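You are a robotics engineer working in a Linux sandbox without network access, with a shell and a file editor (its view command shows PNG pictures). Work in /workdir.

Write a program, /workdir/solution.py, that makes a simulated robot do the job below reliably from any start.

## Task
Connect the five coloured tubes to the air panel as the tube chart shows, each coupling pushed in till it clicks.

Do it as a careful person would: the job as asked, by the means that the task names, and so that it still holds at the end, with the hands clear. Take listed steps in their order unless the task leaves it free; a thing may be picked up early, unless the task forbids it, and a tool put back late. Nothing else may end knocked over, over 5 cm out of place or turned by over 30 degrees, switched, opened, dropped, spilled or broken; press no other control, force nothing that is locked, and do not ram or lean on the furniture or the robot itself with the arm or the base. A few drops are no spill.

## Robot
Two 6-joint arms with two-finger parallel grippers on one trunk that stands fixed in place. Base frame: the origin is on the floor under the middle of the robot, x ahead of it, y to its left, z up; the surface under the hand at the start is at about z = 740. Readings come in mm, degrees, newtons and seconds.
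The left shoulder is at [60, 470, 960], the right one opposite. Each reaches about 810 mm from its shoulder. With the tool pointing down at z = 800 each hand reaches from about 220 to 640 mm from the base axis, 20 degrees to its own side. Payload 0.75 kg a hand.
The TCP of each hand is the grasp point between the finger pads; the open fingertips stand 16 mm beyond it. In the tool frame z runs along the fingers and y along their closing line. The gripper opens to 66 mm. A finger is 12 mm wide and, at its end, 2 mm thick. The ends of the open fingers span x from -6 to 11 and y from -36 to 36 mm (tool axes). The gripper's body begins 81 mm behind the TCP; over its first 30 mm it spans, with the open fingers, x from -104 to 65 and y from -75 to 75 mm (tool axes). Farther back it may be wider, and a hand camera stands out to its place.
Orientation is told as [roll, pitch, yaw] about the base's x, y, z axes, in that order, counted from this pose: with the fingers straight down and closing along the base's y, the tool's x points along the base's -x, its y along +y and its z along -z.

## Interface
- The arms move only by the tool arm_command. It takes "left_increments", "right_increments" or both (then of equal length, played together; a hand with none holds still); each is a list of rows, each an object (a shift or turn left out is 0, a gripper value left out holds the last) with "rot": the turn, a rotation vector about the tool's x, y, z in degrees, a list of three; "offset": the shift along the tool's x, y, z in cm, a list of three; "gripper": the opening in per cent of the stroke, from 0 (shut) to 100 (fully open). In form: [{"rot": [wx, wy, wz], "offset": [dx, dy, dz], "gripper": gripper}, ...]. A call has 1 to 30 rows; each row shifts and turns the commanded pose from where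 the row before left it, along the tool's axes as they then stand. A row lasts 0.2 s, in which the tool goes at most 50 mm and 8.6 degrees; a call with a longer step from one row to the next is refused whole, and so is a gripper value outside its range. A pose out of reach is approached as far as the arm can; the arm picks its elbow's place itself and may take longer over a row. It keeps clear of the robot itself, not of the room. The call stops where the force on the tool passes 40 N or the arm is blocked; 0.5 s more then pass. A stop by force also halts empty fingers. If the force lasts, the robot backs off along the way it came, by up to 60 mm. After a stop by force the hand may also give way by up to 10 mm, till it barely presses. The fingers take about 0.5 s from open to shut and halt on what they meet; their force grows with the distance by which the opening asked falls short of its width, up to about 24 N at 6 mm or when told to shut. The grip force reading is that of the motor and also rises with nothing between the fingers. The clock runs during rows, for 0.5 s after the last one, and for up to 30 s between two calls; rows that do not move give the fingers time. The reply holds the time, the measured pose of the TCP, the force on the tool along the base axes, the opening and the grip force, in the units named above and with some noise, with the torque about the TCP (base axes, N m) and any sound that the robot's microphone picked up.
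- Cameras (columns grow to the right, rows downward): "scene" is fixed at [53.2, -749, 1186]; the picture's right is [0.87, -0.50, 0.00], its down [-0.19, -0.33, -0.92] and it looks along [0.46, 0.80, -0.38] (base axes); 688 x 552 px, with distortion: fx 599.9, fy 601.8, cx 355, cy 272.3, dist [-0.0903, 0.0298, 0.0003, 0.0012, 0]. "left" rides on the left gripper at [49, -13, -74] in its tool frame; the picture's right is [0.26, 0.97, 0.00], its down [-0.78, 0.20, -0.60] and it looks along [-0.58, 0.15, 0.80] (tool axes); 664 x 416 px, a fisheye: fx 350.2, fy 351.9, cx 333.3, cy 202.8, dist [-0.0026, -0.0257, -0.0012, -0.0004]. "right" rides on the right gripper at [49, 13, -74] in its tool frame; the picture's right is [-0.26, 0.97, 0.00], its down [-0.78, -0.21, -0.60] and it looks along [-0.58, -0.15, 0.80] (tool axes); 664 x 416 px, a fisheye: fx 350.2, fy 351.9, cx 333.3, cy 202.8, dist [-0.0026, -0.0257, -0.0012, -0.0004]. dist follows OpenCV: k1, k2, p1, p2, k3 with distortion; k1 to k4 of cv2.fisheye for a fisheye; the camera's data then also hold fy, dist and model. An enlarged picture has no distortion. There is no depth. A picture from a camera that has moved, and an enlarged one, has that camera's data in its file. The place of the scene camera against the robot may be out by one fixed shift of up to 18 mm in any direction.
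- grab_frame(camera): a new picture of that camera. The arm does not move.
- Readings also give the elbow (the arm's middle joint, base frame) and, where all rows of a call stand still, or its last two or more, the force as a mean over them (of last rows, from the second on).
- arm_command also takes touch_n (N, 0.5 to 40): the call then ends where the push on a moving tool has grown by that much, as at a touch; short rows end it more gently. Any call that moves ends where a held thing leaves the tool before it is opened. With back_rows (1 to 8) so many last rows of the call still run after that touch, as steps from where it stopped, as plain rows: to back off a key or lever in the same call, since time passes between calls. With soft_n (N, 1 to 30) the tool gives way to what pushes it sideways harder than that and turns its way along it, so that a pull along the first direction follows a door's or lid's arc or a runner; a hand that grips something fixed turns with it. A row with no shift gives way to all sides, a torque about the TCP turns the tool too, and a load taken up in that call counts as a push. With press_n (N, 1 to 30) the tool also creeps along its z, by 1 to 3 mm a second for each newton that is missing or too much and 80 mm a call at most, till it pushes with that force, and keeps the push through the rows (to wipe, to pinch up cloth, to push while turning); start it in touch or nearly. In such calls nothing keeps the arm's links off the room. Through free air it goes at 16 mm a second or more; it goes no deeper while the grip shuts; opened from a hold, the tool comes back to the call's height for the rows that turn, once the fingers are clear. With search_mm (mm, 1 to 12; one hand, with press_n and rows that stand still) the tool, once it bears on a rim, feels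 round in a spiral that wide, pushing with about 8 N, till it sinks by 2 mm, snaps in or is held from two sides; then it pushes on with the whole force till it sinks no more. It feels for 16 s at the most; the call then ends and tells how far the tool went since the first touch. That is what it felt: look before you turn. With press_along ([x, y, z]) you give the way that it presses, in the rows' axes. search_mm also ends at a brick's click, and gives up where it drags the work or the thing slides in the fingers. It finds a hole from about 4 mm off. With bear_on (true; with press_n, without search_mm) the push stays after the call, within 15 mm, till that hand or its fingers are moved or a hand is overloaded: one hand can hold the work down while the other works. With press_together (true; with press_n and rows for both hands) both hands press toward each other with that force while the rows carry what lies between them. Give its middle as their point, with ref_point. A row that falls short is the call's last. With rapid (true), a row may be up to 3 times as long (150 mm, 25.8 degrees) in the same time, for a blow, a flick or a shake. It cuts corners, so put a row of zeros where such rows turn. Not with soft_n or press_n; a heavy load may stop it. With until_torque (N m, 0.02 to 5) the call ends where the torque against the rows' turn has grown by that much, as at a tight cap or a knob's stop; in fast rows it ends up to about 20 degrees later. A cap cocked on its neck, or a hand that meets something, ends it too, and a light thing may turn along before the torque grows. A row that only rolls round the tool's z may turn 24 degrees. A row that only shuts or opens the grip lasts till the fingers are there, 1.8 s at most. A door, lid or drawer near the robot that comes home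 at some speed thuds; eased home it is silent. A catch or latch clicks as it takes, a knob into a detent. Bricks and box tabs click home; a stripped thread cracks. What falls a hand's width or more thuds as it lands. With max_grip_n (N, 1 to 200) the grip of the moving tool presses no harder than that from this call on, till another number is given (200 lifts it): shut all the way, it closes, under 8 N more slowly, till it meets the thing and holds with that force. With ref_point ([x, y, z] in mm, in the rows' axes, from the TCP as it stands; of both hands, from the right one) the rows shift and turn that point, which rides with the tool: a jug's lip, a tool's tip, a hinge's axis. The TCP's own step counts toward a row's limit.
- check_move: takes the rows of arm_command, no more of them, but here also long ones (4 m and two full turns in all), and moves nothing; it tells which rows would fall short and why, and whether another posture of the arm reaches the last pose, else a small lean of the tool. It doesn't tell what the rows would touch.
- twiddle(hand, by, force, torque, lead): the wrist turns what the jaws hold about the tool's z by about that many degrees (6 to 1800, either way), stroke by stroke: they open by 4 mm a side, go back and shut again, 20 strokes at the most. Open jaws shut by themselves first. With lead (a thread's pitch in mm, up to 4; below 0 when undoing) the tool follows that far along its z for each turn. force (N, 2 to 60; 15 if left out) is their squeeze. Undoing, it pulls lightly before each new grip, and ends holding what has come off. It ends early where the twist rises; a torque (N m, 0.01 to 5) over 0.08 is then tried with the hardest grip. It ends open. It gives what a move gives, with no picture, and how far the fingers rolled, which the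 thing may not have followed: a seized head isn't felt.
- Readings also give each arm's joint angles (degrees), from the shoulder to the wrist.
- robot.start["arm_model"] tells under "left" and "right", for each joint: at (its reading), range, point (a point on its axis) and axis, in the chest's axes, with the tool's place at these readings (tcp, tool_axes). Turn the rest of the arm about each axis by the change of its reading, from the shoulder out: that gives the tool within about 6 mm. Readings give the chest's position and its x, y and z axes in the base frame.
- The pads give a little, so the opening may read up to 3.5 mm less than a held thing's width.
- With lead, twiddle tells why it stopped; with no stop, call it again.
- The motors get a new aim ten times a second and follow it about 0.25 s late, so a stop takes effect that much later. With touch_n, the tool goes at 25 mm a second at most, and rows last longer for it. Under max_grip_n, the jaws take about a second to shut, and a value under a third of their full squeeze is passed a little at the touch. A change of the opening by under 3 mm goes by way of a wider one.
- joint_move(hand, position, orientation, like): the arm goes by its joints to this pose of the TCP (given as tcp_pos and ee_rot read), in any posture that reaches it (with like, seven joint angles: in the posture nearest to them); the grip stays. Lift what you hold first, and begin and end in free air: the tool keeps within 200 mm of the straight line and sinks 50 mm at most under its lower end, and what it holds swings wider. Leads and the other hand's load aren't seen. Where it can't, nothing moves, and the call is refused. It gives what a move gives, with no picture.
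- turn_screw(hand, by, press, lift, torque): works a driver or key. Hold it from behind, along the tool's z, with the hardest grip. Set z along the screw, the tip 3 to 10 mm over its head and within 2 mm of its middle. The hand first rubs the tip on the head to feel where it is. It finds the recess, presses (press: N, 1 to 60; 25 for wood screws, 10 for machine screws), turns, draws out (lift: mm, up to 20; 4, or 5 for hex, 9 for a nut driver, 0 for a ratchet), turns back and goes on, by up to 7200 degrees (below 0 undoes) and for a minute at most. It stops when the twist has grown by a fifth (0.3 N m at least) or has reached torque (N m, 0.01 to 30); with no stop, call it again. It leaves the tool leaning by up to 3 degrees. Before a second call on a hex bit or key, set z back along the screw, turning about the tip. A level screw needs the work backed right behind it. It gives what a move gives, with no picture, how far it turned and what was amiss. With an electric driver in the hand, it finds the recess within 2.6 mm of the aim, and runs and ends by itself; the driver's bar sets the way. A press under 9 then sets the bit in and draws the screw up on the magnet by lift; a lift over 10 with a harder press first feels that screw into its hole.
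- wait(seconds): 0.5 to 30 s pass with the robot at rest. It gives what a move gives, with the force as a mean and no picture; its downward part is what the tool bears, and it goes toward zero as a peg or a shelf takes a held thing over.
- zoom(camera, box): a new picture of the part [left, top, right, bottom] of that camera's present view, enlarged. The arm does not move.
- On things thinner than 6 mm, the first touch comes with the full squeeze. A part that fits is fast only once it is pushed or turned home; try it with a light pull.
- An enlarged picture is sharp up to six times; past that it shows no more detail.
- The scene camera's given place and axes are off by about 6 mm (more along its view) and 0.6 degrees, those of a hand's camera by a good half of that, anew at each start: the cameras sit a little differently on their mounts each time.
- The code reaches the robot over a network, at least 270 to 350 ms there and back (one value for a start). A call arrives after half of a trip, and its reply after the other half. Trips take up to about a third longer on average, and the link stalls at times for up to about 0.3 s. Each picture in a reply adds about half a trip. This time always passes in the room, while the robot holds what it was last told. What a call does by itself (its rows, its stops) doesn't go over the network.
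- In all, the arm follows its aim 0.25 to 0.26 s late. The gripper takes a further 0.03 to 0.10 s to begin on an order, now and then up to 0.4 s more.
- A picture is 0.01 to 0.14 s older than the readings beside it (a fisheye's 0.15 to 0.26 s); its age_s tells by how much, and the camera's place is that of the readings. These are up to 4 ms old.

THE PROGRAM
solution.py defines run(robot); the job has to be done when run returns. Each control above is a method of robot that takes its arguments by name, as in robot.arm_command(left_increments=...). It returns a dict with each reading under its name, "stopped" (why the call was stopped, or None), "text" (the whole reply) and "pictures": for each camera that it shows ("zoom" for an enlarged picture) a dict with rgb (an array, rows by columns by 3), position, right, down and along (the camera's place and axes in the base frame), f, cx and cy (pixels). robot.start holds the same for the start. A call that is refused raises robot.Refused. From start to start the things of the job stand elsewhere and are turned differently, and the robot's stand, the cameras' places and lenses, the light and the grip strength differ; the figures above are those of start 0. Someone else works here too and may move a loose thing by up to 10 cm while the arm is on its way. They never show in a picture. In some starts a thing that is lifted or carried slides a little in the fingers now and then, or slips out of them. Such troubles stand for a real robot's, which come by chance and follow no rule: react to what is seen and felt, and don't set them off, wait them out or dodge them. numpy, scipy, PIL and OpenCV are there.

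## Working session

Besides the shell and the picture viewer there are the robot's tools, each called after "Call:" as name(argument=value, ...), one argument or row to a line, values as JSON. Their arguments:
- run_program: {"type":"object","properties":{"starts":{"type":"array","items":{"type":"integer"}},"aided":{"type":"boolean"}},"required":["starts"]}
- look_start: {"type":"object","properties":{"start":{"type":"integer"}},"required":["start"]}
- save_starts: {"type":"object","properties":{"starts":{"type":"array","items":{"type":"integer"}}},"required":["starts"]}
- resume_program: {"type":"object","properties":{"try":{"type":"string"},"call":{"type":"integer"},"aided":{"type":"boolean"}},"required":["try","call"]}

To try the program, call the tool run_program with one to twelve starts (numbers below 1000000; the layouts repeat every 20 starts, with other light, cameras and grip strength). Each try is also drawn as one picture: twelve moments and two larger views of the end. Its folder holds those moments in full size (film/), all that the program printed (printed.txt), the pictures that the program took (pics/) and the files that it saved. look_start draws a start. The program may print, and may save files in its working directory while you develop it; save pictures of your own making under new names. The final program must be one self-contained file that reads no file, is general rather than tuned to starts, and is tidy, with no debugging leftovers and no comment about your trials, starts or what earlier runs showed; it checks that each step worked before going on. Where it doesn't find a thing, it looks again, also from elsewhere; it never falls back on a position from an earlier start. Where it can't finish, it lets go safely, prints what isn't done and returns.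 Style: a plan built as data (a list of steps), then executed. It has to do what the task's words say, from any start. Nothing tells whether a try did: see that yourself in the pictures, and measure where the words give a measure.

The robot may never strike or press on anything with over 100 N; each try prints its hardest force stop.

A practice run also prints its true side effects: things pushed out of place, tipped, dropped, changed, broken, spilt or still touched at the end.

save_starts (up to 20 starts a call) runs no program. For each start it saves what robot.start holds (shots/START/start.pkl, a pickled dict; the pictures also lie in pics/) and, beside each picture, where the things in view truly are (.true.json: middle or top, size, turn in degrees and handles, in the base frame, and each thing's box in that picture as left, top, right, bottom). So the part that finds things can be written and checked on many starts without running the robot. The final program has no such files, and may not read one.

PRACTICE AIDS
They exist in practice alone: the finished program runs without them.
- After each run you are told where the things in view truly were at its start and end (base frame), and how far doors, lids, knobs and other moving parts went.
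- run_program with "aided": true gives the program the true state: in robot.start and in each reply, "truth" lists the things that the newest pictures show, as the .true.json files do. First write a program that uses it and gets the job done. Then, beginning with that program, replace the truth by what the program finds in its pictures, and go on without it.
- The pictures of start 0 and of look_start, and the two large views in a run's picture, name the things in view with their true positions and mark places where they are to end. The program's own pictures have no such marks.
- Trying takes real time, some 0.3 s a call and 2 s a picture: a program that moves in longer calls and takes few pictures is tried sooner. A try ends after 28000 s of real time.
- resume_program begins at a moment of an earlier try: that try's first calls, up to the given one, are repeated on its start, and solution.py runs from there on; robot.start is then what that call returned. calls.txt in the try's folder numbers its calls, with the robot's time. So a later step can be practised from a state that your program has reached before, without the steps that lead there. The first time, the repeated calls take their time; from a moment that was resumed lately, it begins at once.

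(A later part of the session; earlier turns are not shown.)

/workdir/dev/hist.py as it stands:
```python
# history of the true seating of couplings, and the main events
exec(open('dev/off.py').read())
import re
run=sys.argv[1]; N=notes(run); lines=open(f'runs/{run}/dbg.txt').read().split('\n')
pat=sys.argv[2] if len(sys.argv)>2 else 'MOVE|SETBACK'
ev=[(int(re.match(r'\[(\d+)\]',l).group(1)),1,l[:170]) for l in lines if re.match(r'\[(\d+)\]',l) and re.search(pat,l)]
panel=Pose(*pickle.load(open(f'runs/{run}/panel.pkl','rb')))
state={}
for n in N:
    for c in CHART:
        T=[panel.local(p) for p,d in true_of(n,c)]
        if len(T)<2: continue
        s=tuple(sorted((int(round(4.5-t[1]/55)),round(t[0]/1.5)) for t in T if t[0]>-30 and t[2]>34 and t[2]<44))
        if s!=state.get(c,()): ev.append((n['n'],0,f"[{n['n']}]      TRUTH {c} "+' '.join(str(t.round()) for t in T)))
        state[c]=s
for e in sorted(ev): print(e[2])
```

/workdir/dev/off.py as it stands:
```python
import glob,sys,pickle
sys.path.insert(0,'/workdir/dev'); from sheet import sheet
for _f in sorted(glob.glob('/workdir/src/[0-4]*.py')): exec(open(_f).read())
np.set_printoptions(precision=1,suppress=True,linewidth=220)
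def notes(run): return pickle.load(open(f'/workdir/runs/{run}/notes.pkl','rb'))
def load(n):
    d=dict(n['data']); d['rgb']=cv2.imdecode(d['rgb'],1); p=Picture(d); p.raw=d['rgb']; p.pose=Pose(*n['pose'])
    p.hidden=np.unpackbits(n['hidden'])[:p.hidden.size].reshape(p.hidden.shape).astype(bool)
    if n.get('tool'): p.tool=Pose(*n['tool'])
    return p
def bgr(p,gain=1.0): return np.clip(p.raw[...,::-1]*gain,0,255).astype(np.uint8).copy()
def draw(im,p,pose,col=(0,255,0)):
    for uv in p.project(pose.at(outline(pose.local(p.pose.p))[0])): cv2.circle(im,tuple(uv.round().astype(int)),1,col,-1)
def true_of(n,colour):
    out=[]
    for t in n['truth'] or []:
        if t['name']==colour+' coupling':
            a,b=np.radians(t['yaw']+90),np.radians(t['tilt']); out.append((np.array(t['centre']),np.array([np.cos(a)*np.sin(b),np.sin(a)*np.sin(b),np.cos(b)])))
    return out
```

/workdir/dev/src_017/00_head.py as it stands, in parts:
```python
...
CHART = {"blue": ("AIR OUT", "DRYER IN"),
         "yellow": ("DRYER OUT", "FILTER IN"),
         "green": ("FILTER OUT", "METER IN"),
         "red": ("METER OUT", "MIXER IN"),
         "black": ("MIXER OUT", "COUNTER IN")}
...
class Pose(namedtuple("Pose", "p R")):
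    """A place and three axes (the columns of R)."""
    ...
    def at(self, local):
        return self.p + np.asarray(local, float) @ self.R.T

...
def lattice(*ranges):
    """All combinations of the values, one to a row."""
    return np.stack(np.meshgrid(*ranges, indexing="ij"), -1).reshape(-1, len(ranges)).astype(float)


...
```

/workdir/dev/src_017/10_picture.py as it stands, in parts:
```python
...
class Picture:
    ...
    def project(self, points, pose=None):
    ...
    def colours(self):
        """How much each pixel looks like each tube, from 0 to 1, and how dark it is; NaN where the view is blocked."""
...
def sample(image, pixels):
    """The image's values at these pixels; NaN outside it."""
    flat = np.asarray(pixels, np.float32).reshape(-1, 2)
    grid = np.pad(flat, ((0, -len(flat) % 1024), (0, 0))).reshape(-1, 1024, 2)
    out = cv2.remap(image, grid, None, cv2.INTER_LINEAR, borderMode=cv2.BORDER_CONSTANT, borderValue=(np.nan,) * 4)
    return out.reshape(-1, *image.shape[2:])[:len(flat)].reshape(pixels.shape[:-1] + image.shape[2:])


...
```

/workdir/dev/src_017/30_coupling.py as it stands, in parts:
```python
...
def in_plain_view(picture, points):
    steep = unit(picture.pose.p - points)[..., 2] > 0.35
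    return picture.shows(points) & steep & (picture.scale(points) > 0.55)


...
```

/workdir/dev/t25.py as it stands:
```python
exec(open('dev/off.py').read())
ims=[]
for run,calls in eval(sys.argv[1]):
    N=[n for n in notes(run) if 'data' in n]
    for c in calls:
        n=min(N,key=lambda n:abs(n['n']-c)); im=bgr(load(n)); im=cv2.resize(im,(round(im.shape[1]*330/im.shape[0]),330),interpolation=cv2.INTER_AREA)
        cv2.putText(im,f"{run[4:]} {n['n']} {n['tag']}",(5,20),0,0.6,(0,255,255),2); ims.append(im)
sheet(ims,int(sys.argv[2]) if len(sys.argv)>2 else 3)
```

Call:
run_program(
  starts=[70,71,74,77,72,69,66,60],
  aided=true,
)

```text
start 70: the program ran to its end; ended at 845 s after 537 calls; force stops 0; side effects: none; picture: runs/020_start70/film.png
truly, at the start (base frame, mm): blue tube middle [348.0, 34.0, 744.0]; blue coupling middle [437.0, 97.0, 748.0], turned -76.0 degrees; blue coupling middle [456.0, 19.0, 748.0], turned -76.0 degrees; yellow tube middle [324.0, -164.0, 747.0]; yellow coupling middle [418.0, -108.0, 749.0], turned -80.0 degrees; yellow coupling middle [431.0, -193.0, 748.0], turned -84.0 degrees; green tube middle [409.0, 232.0, 744.0]; green coupling middle [517.0, 219.0, 748.0], turned -118.0 degrees; green coupling middle [479.0, 149.0, 748.0], turned -118.0 degrees; red tube middle [370.0, -359.0, 744.0]; red coupling middle [474.0, -392.0, 748.0], turned -129.0 degrees; red coupling middle [423.0, -454.0, 748.0], turned -129.0 degrees; black tube middle [381.0, -97.0, 744.0]; black coupling middle [480.0, -45.0, 748.0], turned -83.0 degrees; black coupling middle [484.0, -126.0, 748.0], turned -82.0 degrees
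truly, at the end (base frame, mm): blue tube middle [439.0, 93.0, 767.0]; blue coupling middle [538.0, 148.0, 780.0], turned -90.0 degrees; blue coupling middle [538.0, 38.0, 780.0], turned -90.0 degrees; yellow tube middle [438.0, 37.0, 770.0]; yellow coupling middle [538.0, 92.0, 780.0], turned -89.0 degrees; yellow coupling middle [537.0, -17.0, 780.0], turned -90.0 degrees; green tube middle [443.0, -155.0, 770.0]; green coupling middle [538.0, -73.0, 780.0], turned -89.0 degrees; green coupling middle [538.0, -237.0, 780.0], turned -91.0 degrees; red tube middle [443.0, -210.0, 768.0]; red coupling middle [538.0, -127.0, 780.0], turned -90.0 degrees; red coupling middle [538.0, -292.0, 780.0], turned -91.0 degrees; black tube middle [453.0, -265.0, 772.0]; black coupling middle [538.0, -346.0, 780.0], turned -93.0 degrees; black coupling middle [538.0, -183.0, 780.0], turned -89.0 degrees
blue tube: clicked into DRYER IN
blue tube: clicked into AIR OUT
yellow tube: clicked into DRYER OUT
yellow tube: clicked into FILTER IN
green tube: clicked into METER IN
green tube: clicked into FILTER OUT
red tube: clicked into METER OUT
red tube: clicked into MIXER IN
black tube: clicked into COUNTER IN
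black tube: clicked into MIXER OUT
All five tubes are connected.

start 71: the program ran to its end; ended at 817 s after 516 calls; force stops 0; side effects: none; picture: runs/020_start71/film.png
truly, at the start (base frame, mm): blue tube middle [438.0, 266.0, 751.0]; blue coupling middle [523.0, 191.0, 749.0], turned -153.0 degrees; blue coupling middle [429.0, 154.0, 749.0], turned -162.0 degrees; yellow tube middle [397.0, -12.0, 744.0]; yellow coupling middle [505.0, -1.0, 748.0], turned -106.0 degrees; yellow coupling middle [483.0, -78.0, 748.0], turned -106.0 degrees; green tube middle [397.0, 276.0, 744.0]; green coupling middle [456.0, 364.0, 748.0], turned -57.0 degrees; green coupling middle [504.0, 303.0, 748.0], turned -56.0 degrees; red tube middle [333.0, -167.0, 744.0]; red coupling middle [442.0, -159.0, 748.0], turned -108.0 degrees; red coupling middle [417.0, -235.0, 748.0], turned -108.0 degrees; black tube middle [347.0, 59.0, 746.0]; black coupling middle [456.0, 46.0, 748.0], turned -117.0 degrees; black coupling middle [418.0, -21.0, 749.0], turned -116.0 degrees
truly, at the end (base frame, mm): blue tube middle [439.0, 193.0, 768.0]; blue coupling middle [538.0, 247.0, 780.0], turned -90.0 degrees; blue coupling middle [538.0, 137.0, 780.0], turned -90.0 degrees; yellow tube middle [438.0, 137.0, 770.0]; yellow coupling middle [538.0, 192.0, 780.0], turned -89.0 degrees; yellow coupling middle [538.0, 82.0, 780.0], turned -90.0 degrees; green tube middle [443.0, -55.0, 771.0]; green coupling middle [538.0, 27.0, 780.0], turned -89.0 degrees; green coupling middle [538.0, -137.0, 780.0], turned -91.0 degrees; red tube middle [443.0, -110.0, 768.0]; red coupling middle [538.0, -28.0, 780.0], turned -90.0 degrees; red coupling middle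 [538.0, -192.0, 780.0], turned -90.0 degrees; black tube middle [454.0, -164.0, 772.0]; black coupling middle [537.0, -247.0, 780.0], turned -92.0 degrees; black coupling middle [538.0, -83.0, 780.0], turned -89.0 degrees; red cassette middle [400.0, -750.0, 756.0], turned -110.0 degrees
blue tube: clicked into DRYER IN
blue tube: clicked into AIR OUT
yellow tube: clicked into DRYER OUT
yellow tube: clicked into FILTER IN
green tube: clicked into METER IN
green tube: clicked into FILTER OUT
red tube: clicked into METER OUT
red tube: clicked into MIXER IN
black tube: clicked into COUNTER IN
black tube: clicked into MIXER OUT
All five tubes are connected.

start 74: the program ran to its end; ended at 934 s after 628 calls; force stops 0; side effects: none; picture: runs/020_start74/film.png
truly, at the start (base frame, mm): blue tube middle [277.0, 40.0, 747.0]; blue coupling middle [381.0, 83.0, 748.0], turned -90.0 degrees; blue coupling middle [374.0, -19.0, 749.0], turned -100.0 degrees; yellow tube middle [385.0, -134.0, 744.0]; yellow coupling middle [478.0, -77.0, 748.0], turned -80.0 degrees; yellow coupling middle [492.0, -156.0, 748.0], turned -80.0 degrees; green tube middle [400.0, 308.0, 744.0]; green coupling middle [503.0, 345.0, 748.0], turned -92.0 degrees; green coupling middle [500.0, 265.0, 748.0], turned -92.0 degrees; red tube middle [433.0, -377.0, 744.0]; red coupling middle [514.0, -304.0, 748.0], turned -70.0 degrees; red coupling middle [542.0, -379.0, 748.0], turned -70.0 degrees; black tube middle [339.0, 4.0, 744.0]; black coupling middle [440.0, 44.0, 748.0], turned -91.0 degrees; black coupling middle [439.0, -36.0, 748.0], turned -89.0 degrees
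truly, at the end (base frame, mm): blue tube middle [438.0, 193.0, 768.0]; blue coupling middle [538.0, 248.0, 780.0], turned -89.0 degrees; blue coupling middle [538.0, 138.0, 780.0], turned -90.0 degrees; yellow tube middle [438.0, 138.0, 771.0]; yellow coupling middle [538.0, 193.0, 780.0], turned -90.0 degrees; yellow coupling middle [538.0, 83.0, 780.0], turned -90.0 degrees; green tube middle [443.0, -55.0, 766.0]; green coupling middle [538.0, 27.0, 780.0], turned -88.0 degrees; green coupling middle [537.0, -137.0, 780.0], turned -92.0 degrees; red tube middle [454.0, -115.0, 781.0]; red coupling middle [538.0, -192.0, 780.0], turned -92.0 degrees; red coupling middle [538.0, -28.0, 780.0], turned -88.0 degrees; black tube middle [443.0, -163.0, 767.0]; black coupling middle [538.0, -83.0, 780.0], turned -89.0 degrees; black coupling middle [538.0, -247.0, 780.0], turned -91.0 degrees; red cassette middle [400.0, -750.0, 756.0], turned -110.0 degrees
blue tube: clicked into DRYER IN
blue tube: clicked into AIR OUT
yellow tube: clicked into DRYER OUT
yellow tube: clicked into FILTER IN
green tube: clicked into METER IN
green tube: the right arm stopped: stopped in row 2 (right hand): the arm was blocked; the commanded pose is now the measured one
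green tube: clicked into FILTER OUT
black tube: another tube is in the fingers' way
black tube: clicked into MIXER OUT
black tube: clicked into COUNTER IN
red tube: clicked into METER OUT
red tube: clicked into MIXER IN
All five tubes are connected.

start 77: the program ran to its end; ended at 893 s after 556 calls; force stops 0; side effects: none; picture: runs/020_start77/film.png
truly, at the start (base frame, mm): blue tube middle [383.0, 42.0, 744.0]; blue coupling middle [482.0, 88.0, 748.0], turned -86.0 degrees; blue coupling middle [487.0, 9.0, 748.0], turned -86.0 degrees; yellow tube middle [340.0, -243.0, 744.0]; yellow coupling middle [441.0, -203.0, 748.0], turned -90.0 degrees; yellow coupling middle [441.0, -283.0, 748.0], turned -90.0 degrees; green tube middle [338.0, 174.0, 744.0]; green coupling middle [435.0, 224.0, 748.0], turned -84.0 degrees; green coupling middle [443.0, 144.0, 748.0], turned -84.0 degrees; red tube middle [298.0, -406.0, 744.0]; red coupling middle [381.0, -335.0, 748.0], turned -71.0 degrees; red coupling middle [406.0, -411.0, 748.0], turned -71.0 degrees; black tube middle [352.0, -82.0, 744.0]; black coupling middle [460.0, -72.0, 748.0], turned -106.0 degrees; black coupling middle [438.0, -148.0, 748.0], turned -106.0 degrees
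truly, at the end (base frame, mm): blue tube middle [439.0, 92.0, 768.0]; blue coupling middle [538.0, 147.0, 780.0], turned -90.0 degrees; blue coupling middle [538.0, 37.0, 780.0], turned -90.0 degrees; yellow tube middle [438.0, 38.0, 771.0]; yellow coupling middle [538.0, 93.0, 780.0], turned -90.0 degrees; yellow coupling middle [538.0, -17.0, 780.0], turned -90.0 degrees; green tube middle [443.0, -155.0, 770.0]; green coupling middle [538.0, -73.0, 780.0], turned -89.0 degrees; green coupling middle [538.0, -237.0, 780.0], turned -91.0 degrees; red tube middle [443.0, -210.0, 768.0]; red coupling middle [538.0, -128.0, 780.0], turned -90.0 degrees; red coupling middle [538.0, -292.0, 780.0], turned -91.0 degrees; black tube middle [454.0, -266.0, 772.0]; black coupling middle [538.0, -347.0, 780.0], turned -91.0 degrees; black coupling middle [537.0, -183.0, 780.0], turned -88.0 degrees
blue tube: clicked into DRYER IN
blue tube: clicked into AIR OUT
yellow tube: clicked into DRYER OUT
yellow tube: clicked into FILTER IN
green tube: clicked into METER IN
green tube: clicked into FILTER OUT
red tube: clicked into METER OUT
red tube: clicked into MIXER IN
black tube: clicked into COUNTER IN
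black tube: clicked into MIXER OUT
All five tubes are connected.

start 72: the program ran to its end; ended at 804 s after 542 calls; force stops 0; side effects: none; picture: runs/020_start72/film.png
truly, at the start (base frame, mm): blue tube middle [392.0, 104.0, 744.0]; blue coupling middle [476.0, 174.0, 748.0], turned -72.0 degrees; blue coupling middle [501.0, 98.0, 748.0], turned -72.0 degrees; yellow tube middle [381.0, -158.0, 744.0]; yellow coupling middle [478.0, -108.0, 748.0], turned -84.0 degrees; yellow coupling middle [486.0, -187.0, 748.0], turned -84.0 degrees; green tube middle [435.0, 303.0, 744.0]; green coupling middle [498.0, 392.0, 748.0], turned -57.0 degrees; green coupling middle [542.0, 325.0, 748.0], turned -57.0 degrees; red tube middle [421.0, -383.0, 744.0]; red coupling middle [511.0, -321.0, 748.0], turned -77.0 degrees; red coupling middle [529.0, -399.0, 748.0], turned -77.0 degrees; black tube middle [355.0, -2.0, 744.0]; black coupling middle [455.0, 39.0, 748.0], turned -89.0 degrees; black coupling middle [456.0, -40.0, 748.0], turned -89.0 degrees
truly, at the end (base frame, mm): blue tube middle [438.0, 194.0, 768.0]; blue coupling middle [538.0, 248.0, 780.0], turned -90.0 degrees; blue coupling middle [537.0, 138.0, 780.0], turned -90.0 degrees; yellow tube middle [438.0, 138.0, 770.0]; yellow coupling middle [538.0, 193.0, 780.0], turned -90.0 degrees; yellow coupling middle [538.0, 83.0, 780.0], turned -90.0 degrees; green tube middle [444.0, -55.0, 766.0]; green coupling middle [538.0, 27.0, 780.0], turned -89.0 degrees; green coupling middle [538.0, -137.0, 780.0], turned -91.0 degrees; red tube middle [454.0, -114.0, 781.0]; red coupling middle [538.0, -28.0, 780.0], turned -88.0 degrees; black tube middle [443.0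, -163.0, 768.0]; black coupling middle [538.0, -83.0, 780.0], turned -89.0 degrees; red cassette middle [400.0, -750.0, 756.0], turned -110.0 degrees; green cassette middle [485.0, -750.0, 756.0], turned -85.0 degrees
blue tube: clicked into DRYER IN
blue tube: clicked into AIR OUT
yellow tube: clicked into DRYER OUT
yellow tube: clicked into FILTER IN
green tube: clicked into METER IN
green tube: clicked into FILTER OUT
black tube: clicked into MIXER OUT
black tube: clicked into COUNTER IN
red tube: clicked into METER OUT
red tube: clicked into MIXER IN
All five tubes are connected.

start 69: the program ran to its end; ended at 833 s after 537 calls; force stops 0; side effects: none; picture: runs/020_start69/film.png
truly, at the start (base frame, mm): blue tube middle [372.0, 97.0, 744.0]; blue coupling middle [479.0, 119.0, 748.0], turned -99.0 degrees; blue coupling middle [466.0, 40.0, 748.0], turned -99.0 degrees; yellow tube middle [356.0, -250.0, 744.0]; yellow coupling middle [460.0, -218.0, 748.0], turned -94.0 degrees; yellow coupling middle [454.0, -298.0, 748.0], turned -94.0 degrees; green tube middle [445.0, 296.0, 744.0]; green coupling middle [553.0, 280.0, 748.0], turned -120.0 degrees; green coupling middle [513.0, 211.0, 748.0], turned -120.0 degrees; red tube middle [369.0, -488.0, 744.0]; red coupling middle [438.0, -403.0, 748.0], turned -61.0 degrees; red coupling middle [477.0, -473.0, 748.0], turned -61.0 degrees; black tube middle [398.0, -133.0, 744.0]; black coupling middle [502.0, -101.0, 748.0], turned -95.0 degrees; black coupling middle [495.0, -181.0, 748.0], turned -95.0 degrees
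truly, at the end (base frame, mm): blue tube middle [438.0, 93.0, 767.0]; blue coupling middle [538.0, 148.0, 780.0], turned -90.0 degrees; blue coupling middle [537.0, 38.0, 780.0], turned -90.0 degrees; yellow tube middle [438.0, 37.0, 770.0]; yellow coupling middle [538.0, 93.0, 780.0], turned -89.0 degrees; yellow coupling middle [538.0, -17.0, 780.0], turned -90.0 degrees; green tube middle [444.0, -155.0, 764.0]; green coupling middle [538.0, -72.0, 780.0], turned -89.0 degrees; green coupling middle [539.0, -237.0, 780.0], turned -90.0 degrees; red tube middle [453.0, -213.0, 780.0]; red coupling middle [539.0, -127.0, 780.0], turned -90.0 degrees; black tube middle [443.0, -263.0, 767.0]; black coupling middle [539.0, -182.0, 780.0], turned -90.0 degrees; black coupling middle [537.0, -347.0, 780.0], turned -91.0 degrees
blue tube: clicked into DRYER IN
blue tube: clicked into AIR OUT
yellow tube: clicked into DRYER OUT
yellow tube: clicked into FILTER IN
green tube: clicked into METER IN
green tube: clicked into FILTER OUT
black tube: clicked into MIXER OUT
black tube: clicked into COUNTER IN
red tube: clicked into METER OUT
red tube: clicked into MIXER IN
All five tubes are connected.

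start 66: the program ran to its end; ended at 801 s after 543 calls; force stops 0; side effects: none; picture: runs/020_start66/film.png
truly, at the start (base frame, mm): blue tube middle [278.0, 107.0, 744.0]; blue coupling middle [377.0, 151.0, 748.0], turned -88.0 degrees; blue coupling middle [382.0, 72.0, 748.0], turned -88.0 degrees; yellow tube middle [372.0, -83.0, 746.0]; yellow coupling middle [476.0, -35.0, 748.0], turned -109.0 degrees; yellow coupling middle [450.0, -111.0, 748.0], turned -110.0 degrees; green tube middle [380.0, 394.0, 744.0]; green coupling middle [488.0, 409.0, 748.0], turned -104.0 degrees; green coupling middle [469.0, 331.0, 748.0], turned -104.0 degrees; red tube middle [284.0, -144.0, 745.0]; red coupling middle [377.0, -86.0, 749.0], turned -80.0 degrees; red coupling middle [391.0, -166.0, 748.0], turned -81.0 degrees; black tube middle [391.0, 164.0, 744.0]; black coupling middle [499.0, 163.0, 748.0], turned -113.0 degrees; black coupling middle [469.0, 89.0, 748.0], turned -112.0 degrees
truly, at the end (base frame, mm): blue tube middle [438.0, 242.0, 765.0]; blue coupling middle [537.0, 297.0, 780.0], turned -89.0 degrees; blue coupling middle [538.0, 188.0, 779.0], turned -91.0 degrees; yellow tube middle [451.0, 154.0, 772.0]; yellow coupling middle [538.0, 243.0, 780.0], turned -90.0 degrees; yellow coupling middle [538.0, 133.0, 780.0], turned -90.0 degrees; green tube middle [443.0, -5.0, 768.0]; green coupling middle [538.0, 77.0, 780.0], turned -89.0 degrees; green coupling middle [538.0, -87.0, 780.0], turned -91.0 degrees; red tube middle [442.0, -59.0, 770.0]; red coupling middle [538.0, 22.0, 780.0], turned -89.0 degrees; red coupling middle [537.0, -142.0, 780.0], turned -92.0 degrees; black tube middle [455.0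, -114.0, 772.0]; black coupling middle [538.0, -196.0, 780.0], turned -93.0 degrees; black coupling middle [538.0, -33.0, 780.0], turned -89.0 degrees; red cassette middle [400.0, -700.0, 756.0], turned -110.0 degrees
blue tube: clicked into AIR OUT
blue tube: clicked into DRYER IN
yellow tube: clicked into DRYER OUT
yellow tube: clicked into FILTER IN
red tube: clicked into METER OUT
red tube: clicked into MIXER IN
green tube: clicked into FILTER OUT
green tube: clicked into METER IN
black tube: clicked into COUNTER IN
black tube: clicked into MIXER OUT
All five tubes are connected.

start 60: the program ran to its end; ended at 792 s after 506 calls; force stops 0; side effects: none; picture: runs/020_start60/film.png
truly, at the start (base frame, mm): blue tube middle [387.0, 95.0, 744.0]; blue coupling middle [491.0, 128.0, 748.0], turned -94.0 degrees; blue coupling middle [485.0, 48.0, 748.0], turned -94.0 degrees; yellow tube middle [300.0, -130.0, 745.0]; yellow coupling middle [383.0, -56.0, 748.0], turned -70.0 degrees; yellow coupling middle [409.0, -136.0, 749.0], turned -72.0 degrees; green tube middle [402.0, 328.0, 744.0]; green coupling middle [509.0, 308.0, 748.0], turned -122.0 degrees; green coupling middle [466.0, 240.0, 748.0], turned -122.0 degrees; red tube middle [333.0, -274.0, 744.0]; red coupling middle [440.0, -295.0, 748.0], turned -123.0 degrees; red coupling middle [397.0, -362.0, 748.0], turned -123.0 degrees; black tube middle [394.0, -121.0, 744.0]; black coupling middle [497.0, -86.0, 748.0], turned -93.0 degrees; black coupling middle [494.0, -166.0, 748.0], turned -93.0 degrees
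truly, at the end (base frame, mm): blue tube middle [438.0, 144.0, 769.0]; blue coupling middle [538.0, 198.0, 780.0], turned -91.0 degrees; blue coupling middle [538.0, 88.0, 780.0], turned -90.0 degrees; yellow tube middle [438.0, 88.0, 770.0]; yellow coupling middle [538.0, 142.0, 780.0], turned -90.0 degrees; yellow coupling middle [537.0, 33.0, 780.0], turned -91.0 degrees; green tube middle [442.0, -105.0, 771.0]; green coupling middle [537.0, -23.0, 780.0], turned -89.0 degrees; green coupling middle [538.0, -187.0, 780.0], turned -91.0 degrees; red tube middle [443.0, -160.0, 769.0]; red coupling middle [538.0, -78.0, 780.0], turned -89.0 degrees; red coupling middle [538.0, -242.0, 780.0], turned -91.0 degrees; black tube middle [456.0, -213.0, 771.0]; black coupling middle [538.0, -297.0, 780.0], turned -92.0 degrees; black coupling middle [538.0, -133.0, 780.0], turned -89.0 degrees
blue tube: clicked into DRYER IN
blue tube: clicked into AIR OUT
yellow tube: clicked into DRYER OUT
yellow tube: clicked into FILTER IN
green tube: clicked into METER IN
green tube: clicked into FILTER OUT
red tube: clicked into METER OUT
red tube: clicked into MIXER IN
black tube: clicked into COUNTER IN
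black tube: clicked into MIXER OUT
All five tubes are connected.
```

```bash
cd /workdir; python3 dev/hist.py 020_start74 'MOVE|SETBACK|PLAN|TUG'; grep -n -B16 -A12 "blocked" runs/020_start74/dbg.txt | cut -c1-250 | head -70; grep -h "TEXT" runs/020_start*/dbg.txt | sed 's/^\[[0-9]*\]//' | cut -c1-120 | sort | uniq -c | sort -rn | head
```

```text
[47] MOVE blue left [-168.3   83.3    6.8] 1 port 0 spot None mate -1
[47] PLAN bluL0> bluL2 blaR@-520< yelR@-20< yelL1> yelL3 greL@-40> greR7< greR4 blaR6> blaR9 redR8> redR5
[87]      TRUTH blue [-15. 245.  41.] [-63. 125.   9.]
[87] MOVE blue left [-57.6 128.4   6.5] -26 port 2 spot None mate 0
[127]      TRUTH blue [-15. 245.  41.] [-16. 135.  41.]
[132] MOVE black right [-108.9   44.2    7.6] 0 port None spot -520.00 mate -1
[132] PLAN blaR@-520> yelR@-20< yelL1> yelL3 greL@-40> greR7< greR4 blaR6> blaR9 redR8> redR5
[160] MOVE yellow right [ -60.2 -161.6    7.8] 8 port None spot -20.00 mate 1
[160] PLAN yelR@-20< yelL1> yelL3 greL@-40> greR7< greR4 blaR6> blaR9 redR8> redR5
[187] MOVE yellow left [-95.6  46.    8.4] 13 port 1 spot None mate -1
[187] PLAN yelL1> yelL3 greL@-40> greR7< greR4 blaR6> blaR9 redR8> redR5
[227]      TRUTH yellow [-16. 190.  41.] [-61.  71.   9.]
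[227] MOVE yellow left [-56.3  74.1   7.8] -25 port 3 spot None mate 0
[265]      TRUTH yellow [-16. 190.  41.] [-17.  80.  41.]
[270] MOVE green left [-46.1 345.1   5.8] -1 port None spot -40.00 mate -1
[270] PLAN greL@-40> greR7< greR4 blaR6> blaR9 redR8> redR5
[293] MOVE green right [ -91.7 -101.8    5.1] -8 port 7 spot None mate 1
[293] PLAN greR7< greR4 blaR6> blaR9 redR8> redR5
[335]      TRUTH green [-61. -24.   9.] [ -20. -140.   41.]
[335] MOVE green right [-53.4 -21.5   5.5] 25 port 4 spot None mate 0
[369] SETBACK the right arm stopped: stopped in row 2 (right hand): the arm was blocked; the commanded pose is now the measured one 
[377] MOVE green right [-69.5  31.    5.1] 43 port 4 spot None mate 0
[417]      TRUTH green [-17.  24.  41.] [ -20. -140.   41.]
[419] MOVE black right [ -93.4 -487.2    6.4] 1 port 6 spot None mate -1
[419] PLAN blaR6> blaR9 redR8> redR5
[423] SETBACK another tube is in the fingers' way 
[428] MOVE black right [ -93.5 -486.8    6.6] 1 port 6 spot None mate -1
[428] PLAN blaR6> blaR9 redR8> redR5
[430] TUG 0.64 (array([-159. , -487.9,   18.6]), array([-34.4, -61. ,   0. ]))
[445] MOVE black right [-132.3 -540.8    6.3] 6 port 6 spot None mate -1
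[445] PLAN blaR6> blaR9 redR8> redR5
[495]      TRUTH black [-18. -85.  41.] [ -65. -205.    9.]
[495] MOVE black right [ -57.1 -203.2    6.2] -25 port 9 spot None mate 0
[535]      TRUTH black [-18. -85.  41.] [ -20. -250.   41.]
[535] MOVE red right [ -36.9 -305.9    7.1] 21 port 8 spot None mate -1
[535] PLAN redR8> redR5
[576]      TRUTH red [ -20. -195.   41.] [ -55. -309.    9.]
[576] MOVE red right [ -45.9 -307.4    6.7] -20 port 5 spot None mate 0
[613]      TRUTH red [ -20. -195.   41.] [-18. -31.  41.]
189-[300]   down [-0.3 -0.3 -0.7] [-3.2 -2.7  1.9]
190-[301]   width 14.60 squeeze 33.30
191-[308]   held [ 1.5 -0.5 13.4] moved [-0.7 -0.5  1. ] 2.44 err [ 7.2  3.1 -1.1] 4 pitch 2 head 0 share 0.75
192-[308]   port [-0. -0. -0.] (np.int64(38), np.int64(32)) cost 0.00
193-[327]    TEXT ['heard: snap']
194-[327]   push True -0.6/-0(0.5,0.1) -0.2/-2(-0.5,-0.5) 0.5/-2(-0.6,-0.3) 1.1/-1(0.3,-0.2) 2.9/-0(0.1,-0.6) 4.3/2(0.1,-0.9) 5.0/3(0.3,-0.9) 5.5/5(0.4,-0.9) 6.7/3(0.0,-0.8) 8.4/7(0.3,-1.1) 8.7/2(0.4,-1.1) 9.1/9(0.6,-1.1) 9.4/10(0.6,-1.1) 10.1/13(0.5
195-[329]   pull -0.10 -0.25
196-[335]     see green [-53. -22.   5.] 25d s0.94 e8
197-[335] MOVE green right [-53.4 -21.5   5.5] 25 port 4 spot None mate 0
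198-[337]     see green [-52. -18.   4.] 26d s0.93 e12
199-[339]   examined [-53.7 -19.7   6. ] err [ 7.1  4.1 -2.8] 1 pitch 0 head 26 share 0.62 score 0.93
200-[339]   crowd 89.61 of 32 187 cost 1.62
201-[342]   down [ 0.8  0.6 -1.3] [-4.4 -4.4  1.4]
202-[343]   width 14.60 squeeze 33.20
203-[349]   held [-1.1 -0.7 17.1] moved [-1.7 -0.7  0.1] 1.79 err [ 7.4  3.2 -2.5] 2 pitch 2 head 0 share 0.83
204-[349]   port [-0.2  0.2  0.1] (np.int64(45), np.int64(26)) cost 1.18
205:[369]    TEXT ['heard: snap', 'stopped in row 2 (right hand): the arm was blocked; the commanded pose is now the measured one']
206:[369] SETBACK the right arm stopped: stopped in row 2 (right hand): the arm was blocked; the commanded pose is now the measured one 
207-[370]    TEXT ['heard: pop']
208-[377]     see green [-69.  31.   5.] 43d s0.96 e9
209-[377] MOVE green right [-69.5  31.    5.1] 43 port 4 spot None mate 0
210-[379]     see green [-69.  35.   4.] 44d s0.96 e12
211-[381]   examined [-70.6  32.5   6.8] err [ 6.7  4.1 -2. ] 1 pitch -1 head 44 share 0.61 score 0.96
212-[381]   crowd 25.54 of 6 191 cost 1.62
213-[384]   down [ 1.   0.4 -0.9] [-4.5 -5.3  5.5]
214-[385]   width 14.60 squeeze 32.80
215-[391]   held [-0.9 -0.8 17.3] moved [-2.4 -0.8  1.9] 2.58 err [ 8.4  2.9 -2.2] 2 pitch 2 head -1 share 0.78
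216-[391]   port [-0.1  0.5  0.1] (np.int64(40), np.int64(22)) cost 1.16
217-[409]    TEXT ['heard: snap']
218-[409]   push True -0.8/-3(1.3,0.6) -0.0/-1(0.4,0.4) 2.2/2(-0.4,-0.5) 4.3/3(-0.5,-0.9) 4.7/2(0.1,-1.1) 5.0/2(0.2,-1.0) 5.8/5(0.7,-0.9) 6.2/3(0.7,-1.0) 6.9/4(0.7,-1.2) 8.7/7(0.7,-1.0) 9.4/5(0.8,-1.3) 11.1/13(1.1,-1.1) 11.4/13(1.3,-1.2) 12.2/13(1.3,
     80     TEXT ['heard: snap']
      1     TEXT ['heard: thud']
      1     TEXT ['heard: snap', 'stopped in row 2 (right hand): the arm was blocked; the commanded pose is now the measured one
      1     TEXT ['heard: pop']
```

```bash
cd /workdir; grep -H -B8 "thud" runs/020_start*/dbg.txt | cut -c1-200; sed -n '/^\[419\]/,/^\[452\]/p' runs/020_start74/dbg.txt | cut -c1-200; python3 dev/t25.py "[('020_start74',[419,421,423,430,445,449])]" 3
```

```text
runs/020_start66/dbg.txt-[185]     plan 0 6.30 19
runs/020_start66/dbg.txt-[185] PLAN yelL1> yelL3 redR8< redR5 greL4> greR7 blaR9> blaR6
runs/020_start66/dbg.txt-[185] MOVE yellow left [-73.9 -86.9   9.2] -21 port 1 spot None mate -1
runs/020_start66/dbg.txt-[187]     see yellow [-75. -84.  10.] -20d s0.95 e7; [-104. -155.   13.] -22d s0.92 e7
runs/020_start66/dbg.txt-[189]   examined [-73.6 -85.5   8. ] err [ 8.4 -3.6  0.6] 0 pitch 0 head -19 share 0.85 score 1.00
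runs/020_start66/dbg.txt-[189]   crowd 2.38 of 0 21 cost 0.73
runs/020_start66/dbg.txt-[192]   down [-0.4 -2.7  0.6] [-3.5  6.8  0.5]
runs/020_start66/dbg.txt-[193]   width 14.80 squeeze 22.20
runs/020_start66/dbg.txt:[196]    TEXT ['heard: thud']
[419]     see black [ -93. -486.    8.] 1d s0.67 e11
[419]     see red [ -35. -306.    7.] 21d s0.98 e10; [  -7. -381.    7.] 21d s0.97 e10
[419]     plan 0 3.54 3
[419] PLAN blaR6> blaR9 redR8> redR5
[419] MOVE black right [ -93.4 -487.2    6.4] 1 port 6 spot None mate -1
[421]     see black [ -92. -483.    8.] 0d s0.75 e12; [ -85. -503.    9.] 29d s0.74 e10
[423]   examined [ -92.2 -485.2    6.7] err [11.4  1.2 -2. ] 1 pitch -1 head 2 share 0.59 score 0.60
[423]   crowd 484.39 of 427 505 cost 1.24
[423] SETBACK another tube is in the fingers' way 
[426]     see black [ -94. -487.    7.] 1d s0.87 e10; [ -85. -505.    6.] 31d s0.85 e10
[426]   room {1: 606.0, -1: 718.0}
[428]     see black [ -92. -486.    8.] 1d s0.72 e12
[428]     see red [ -35. -306.    7.] 21d s0.98 e10; [  -7. -381.    7.] 21d s0.97 e10
[428]     plan 0 4.55 6
[428] PLAN blaR6> blaR9 redR8> redR5
[428] MOVE black right [ -93.5 -486.8    6.6] 1 port 6 spot None mate -1
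[430] TUG 0.64 (array([-159. , -487.9,   18.6]), array([-34.4, -61. ,   0. ]))
[434]   down [-1.2 -0.5 -0.6] [-3.8  0.1  4.2]
[435]   width 4.50 squeeze 32.60
[443]     see black [-122. -564.    8.] 30d s0.96 e9; [-132. -541.    6.] 6d s0.86 e11
[443]   room {1: 606.0, -1: 718.0}
[445]     see black [-122. -557.    8.] 40d s0.70 e11; [-141. -530.    8.] 103d s0.54 e10
[445]     see red [  -7. -381.    8.] 21d s0.98 e10; [ -35. -306.    6.] 21d s0.97 e11
[445]     plan 0 3.60 3
[445] PLAN blaR6> blaR9 redR8> redR5
[445] MOVE black right [-132.3 -540.8    6.3] 6 port 6 spot None mate -1
[447]     see black [-132. -539.    7.] 5d s0.75 e11; [-119. -564.    7.] 29d s0.74 e12; [-156. -585.    8.] -140d s0.59 e33
[449]   examined [-131.2 -539.7    5.8] err [12.   0.3 -2.9] 1 pitch 0 head 6 share 0.74 score 0.72
[449]   crowd 166.75 of 104 169 cost 1.57
[452]   down [ 0.5  0.7 -1.6] [-2.   0.2  2.3]
```

View /workdir/v/a.png

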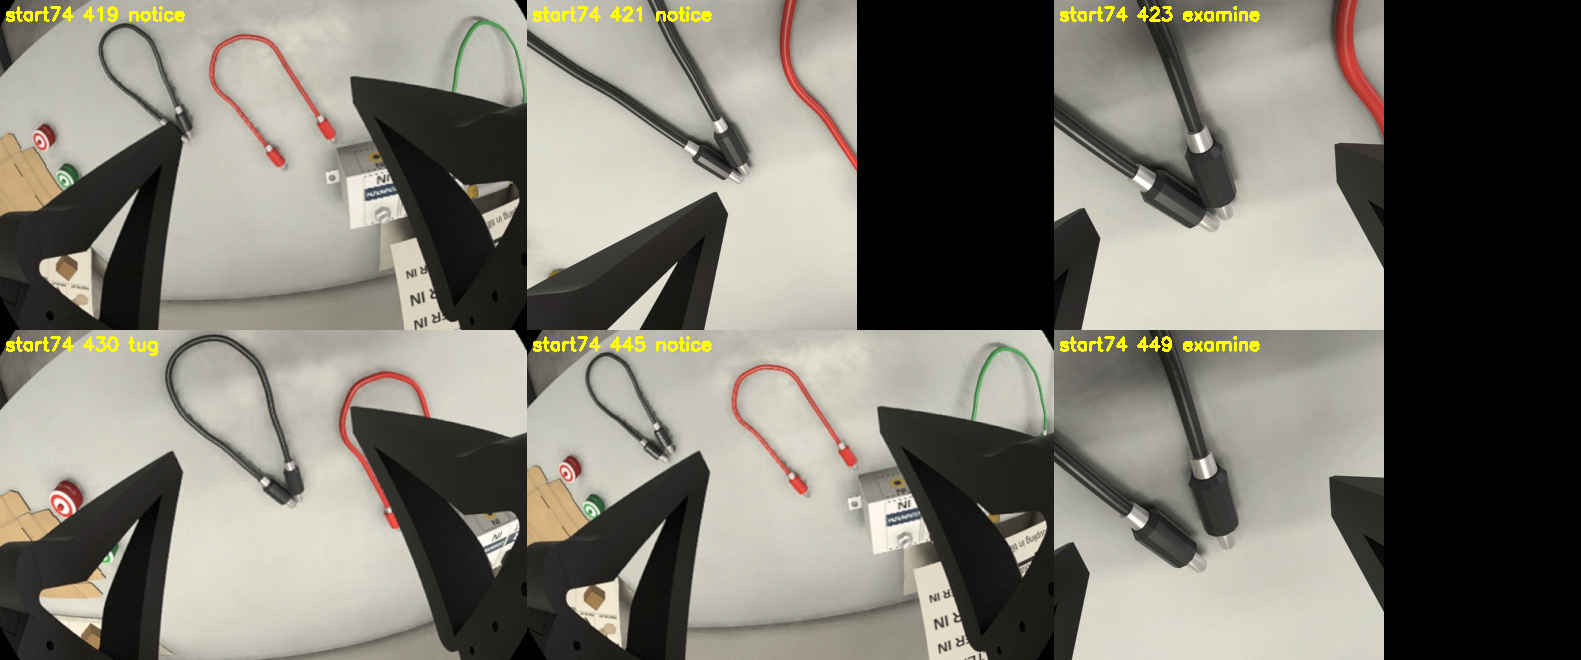

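```bash
cd /workdir; cat >> src/30_coupling.py <<'E'


def crossings(picture, panel):
    """The (upper, lower) pairs of tubes that cross on the table: the upper cuts the lower one's colour in two."""
    grid = panel.at(lattice(np.arange(-320, 0), np.arange(-620, 620), [5])).reshape(320, -1, 3)
    pixels, seen = picture.project(grid), in_plain_view(picture, grid)
    masks = {colour: seen & (sample(picture.colours[colour], pixels) > 0.5) for colour in CHART}
    disc, pairs = cv2.getStructuringElement(cv2.MORPH_ELLIPSE, (19, 19)), set()
    for lower, mask in masks.items():
        _, labels, stats, _ = cv2.connectedComponentsWithStats(mask.astype(np.uint8))
        pieces = np.flatnonzero(stats[:, cv2.CC_STAT_AREA] > 60)[1:]
        between = sum(cv2.dilate((labels == piece).astype(np.uint8), disc) for piece in pieces) > 1
        pairs |= {(upper, lower) for upper in CHART if upper != lower and (masks[upper] & between).sum() > 25}
    return pairs
E
cat > dev/t27.py <<'E'
exec(open('dev/off.py').read())
ims=[]
import time
for run in sys.argv[1:]:
    N=[n for n in notes(run) if n['tag']=='notice'][:4]; out=[]
    for n in N:
        p=load(n); t=time.time(); c=crossings(p,Pose(*n['panel'])); out.append(c)
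    print(run,[sorted(f"{a[:3]}/{b[:3]}" for a,b in c) for c in out], round(time.time()-t,2))
E
python3 dev/t27.py $(cd runs; ls -d 016_* 017_start2* 017_start3[23689] 020_*)
```

```text
016_start20 [['bla/yel'], [], [], ['bla/blu']] 0.17
016_start21 [[], ['bla/blu', 'bla/gre', 'bla/red'], ['bla/yel'], ['bla/blu', 'bla/gre', 'gre/blu']] 0.16
016_start22 [['bla/yel'], ['bla/blu', 'bla/gre'], ['bla/yel'], ['blu/bla']] 0.14
016_start23 [[], ['bla/blu'], ['bla/yel'], ['bla/blu']] 0.14
016_start25 [['bla/yel'], ['bla/blu', 'bla/gre'], ['bla/yel'], ['bla/blu']] 0.14
016_start26 [[], [], ['bla/yel'], []] 0.15
016_start28 [[], ['bla/red'], ['bla/yel'], ['bla/blu']] 0.15
016_start35 [[], ['bla/blu', 'bla/red'], ['bla/yel'], ['bla/blu']] 0.14
017_start24 [['bla/yel'], ['bla/blu', 'bla/red'], ['bla/yel'], ['bla/blu']] 0.26
017_start27 [[], ['bla/blu'], ['bla/yel'], []] 0.15
017_start29 [[], ['bla/blu', 'bla/red', 'red/bla'], ['bla/yel'], ['bla/blu']] 0.14
017_start32 [[], [], ['bla/yel'], ['bla/blu']] 0.14
017_start33 [[], ['bla/blu', 'bla/red', 'red/bla'], ['bla/blu', 'bla/yel'], ['bla/blu', 'bla/gre']] 0.15
017_start36 [[], ['bla/blu'], ['bla/red', 'bla/yel'], ['bla/blu']] 0.15
017_start38 [['bla/yel'], ['bla/blu', 'bla/red', 'yel/bla'], ['bla/red', 'bla/yel', 'red/bla', 'yel/bla'], ['bla/blu']] 0.15
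017_start39 [['bla/yel'], ['bla/blu'], ['bla/red', 'bla/yel'], ['bla/blu']] 0.15
020_start60 [['bla/yel'], ['yel/bla'], ['bla/red', 'bla/yel', 'yel/bla'], ['bla/blu']] 0.15
020_start66 [['bla/yel'], [], ['bla/yel'], []] 0.15
020_start69 [[], [], ['bla/yel'], ['bla/blu']] 0.15
020_start70 [['bla/yel'], ['bla/blu'], ['bla/yel'], ['bla/blu']] 0.16
020_start71 [[], ['blu/bla'], ['bla/blu', 'bla/red', 'bla/yel', 'blu/gre'], ['bla/yel', 'blu/gre']] 0.15
020_start72 [[], ['bla/gre'], ['bla/yel'], ['bla/blu']] 0.16
020_start74 [['bla/yel'], [], ['bla/yel'], []] 0.14
020_start77 [['bla/yel'], ['bla/blu', 'bla/red'], ['bla/yel'], ['bla/blu']] 0.15
```

```bash
cd /workdir; cat > dev/t28.py <<'E'
exec(open('dev/off.py').read())
ims=[]
COL={'blue':(255,0,0),'yellow':(0,220,220),'green':(0,200,0),'red':(0,0,255),'black':(0,0,0)}
for run,ks in eval(sys.argv[1]):
    N=[n for n in notes(run) if n['tag']=='notice']
    for k in ks:
        n=N[k]; p=load(n); panel=Pose(*n['panel'])
        grid = panel.at(lattice(np.arange(-320, 0), np.arange(-620, 620), [5])).reshape(320, -1, 3)
        px=p.project(grid); seen=in_plain_view(p,grid)
        im=np.nan_to_num(sample(p.raw.astype(np.float32),px))[...,::-1].astype(np.uint8)*seen[...,None]
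        m=np.full(im.shape,200,np.uint8)
        for c in CHART: m[seen&(sample(p.colours[c],px)>0.5)]=COL[c]
        ims.append(np.hstack([im,m])[::1].copy()); cv2.putText(ims[-1],f"{run} {k} {crossings(p,panel)}",(5,20),0,0.7,(255,0,255),2)
o=np.vstack(ims); cv2.imwrite('v/a.png',cv2.resize(o,None,fx=0.7,fy=0.7,interpolation=cv2.INTER_AREA))
E
python3 dev/t28.py "[('020_start60',[0,1,2,3]),('020_start71',[2])]"
```

```text
(no output)
```

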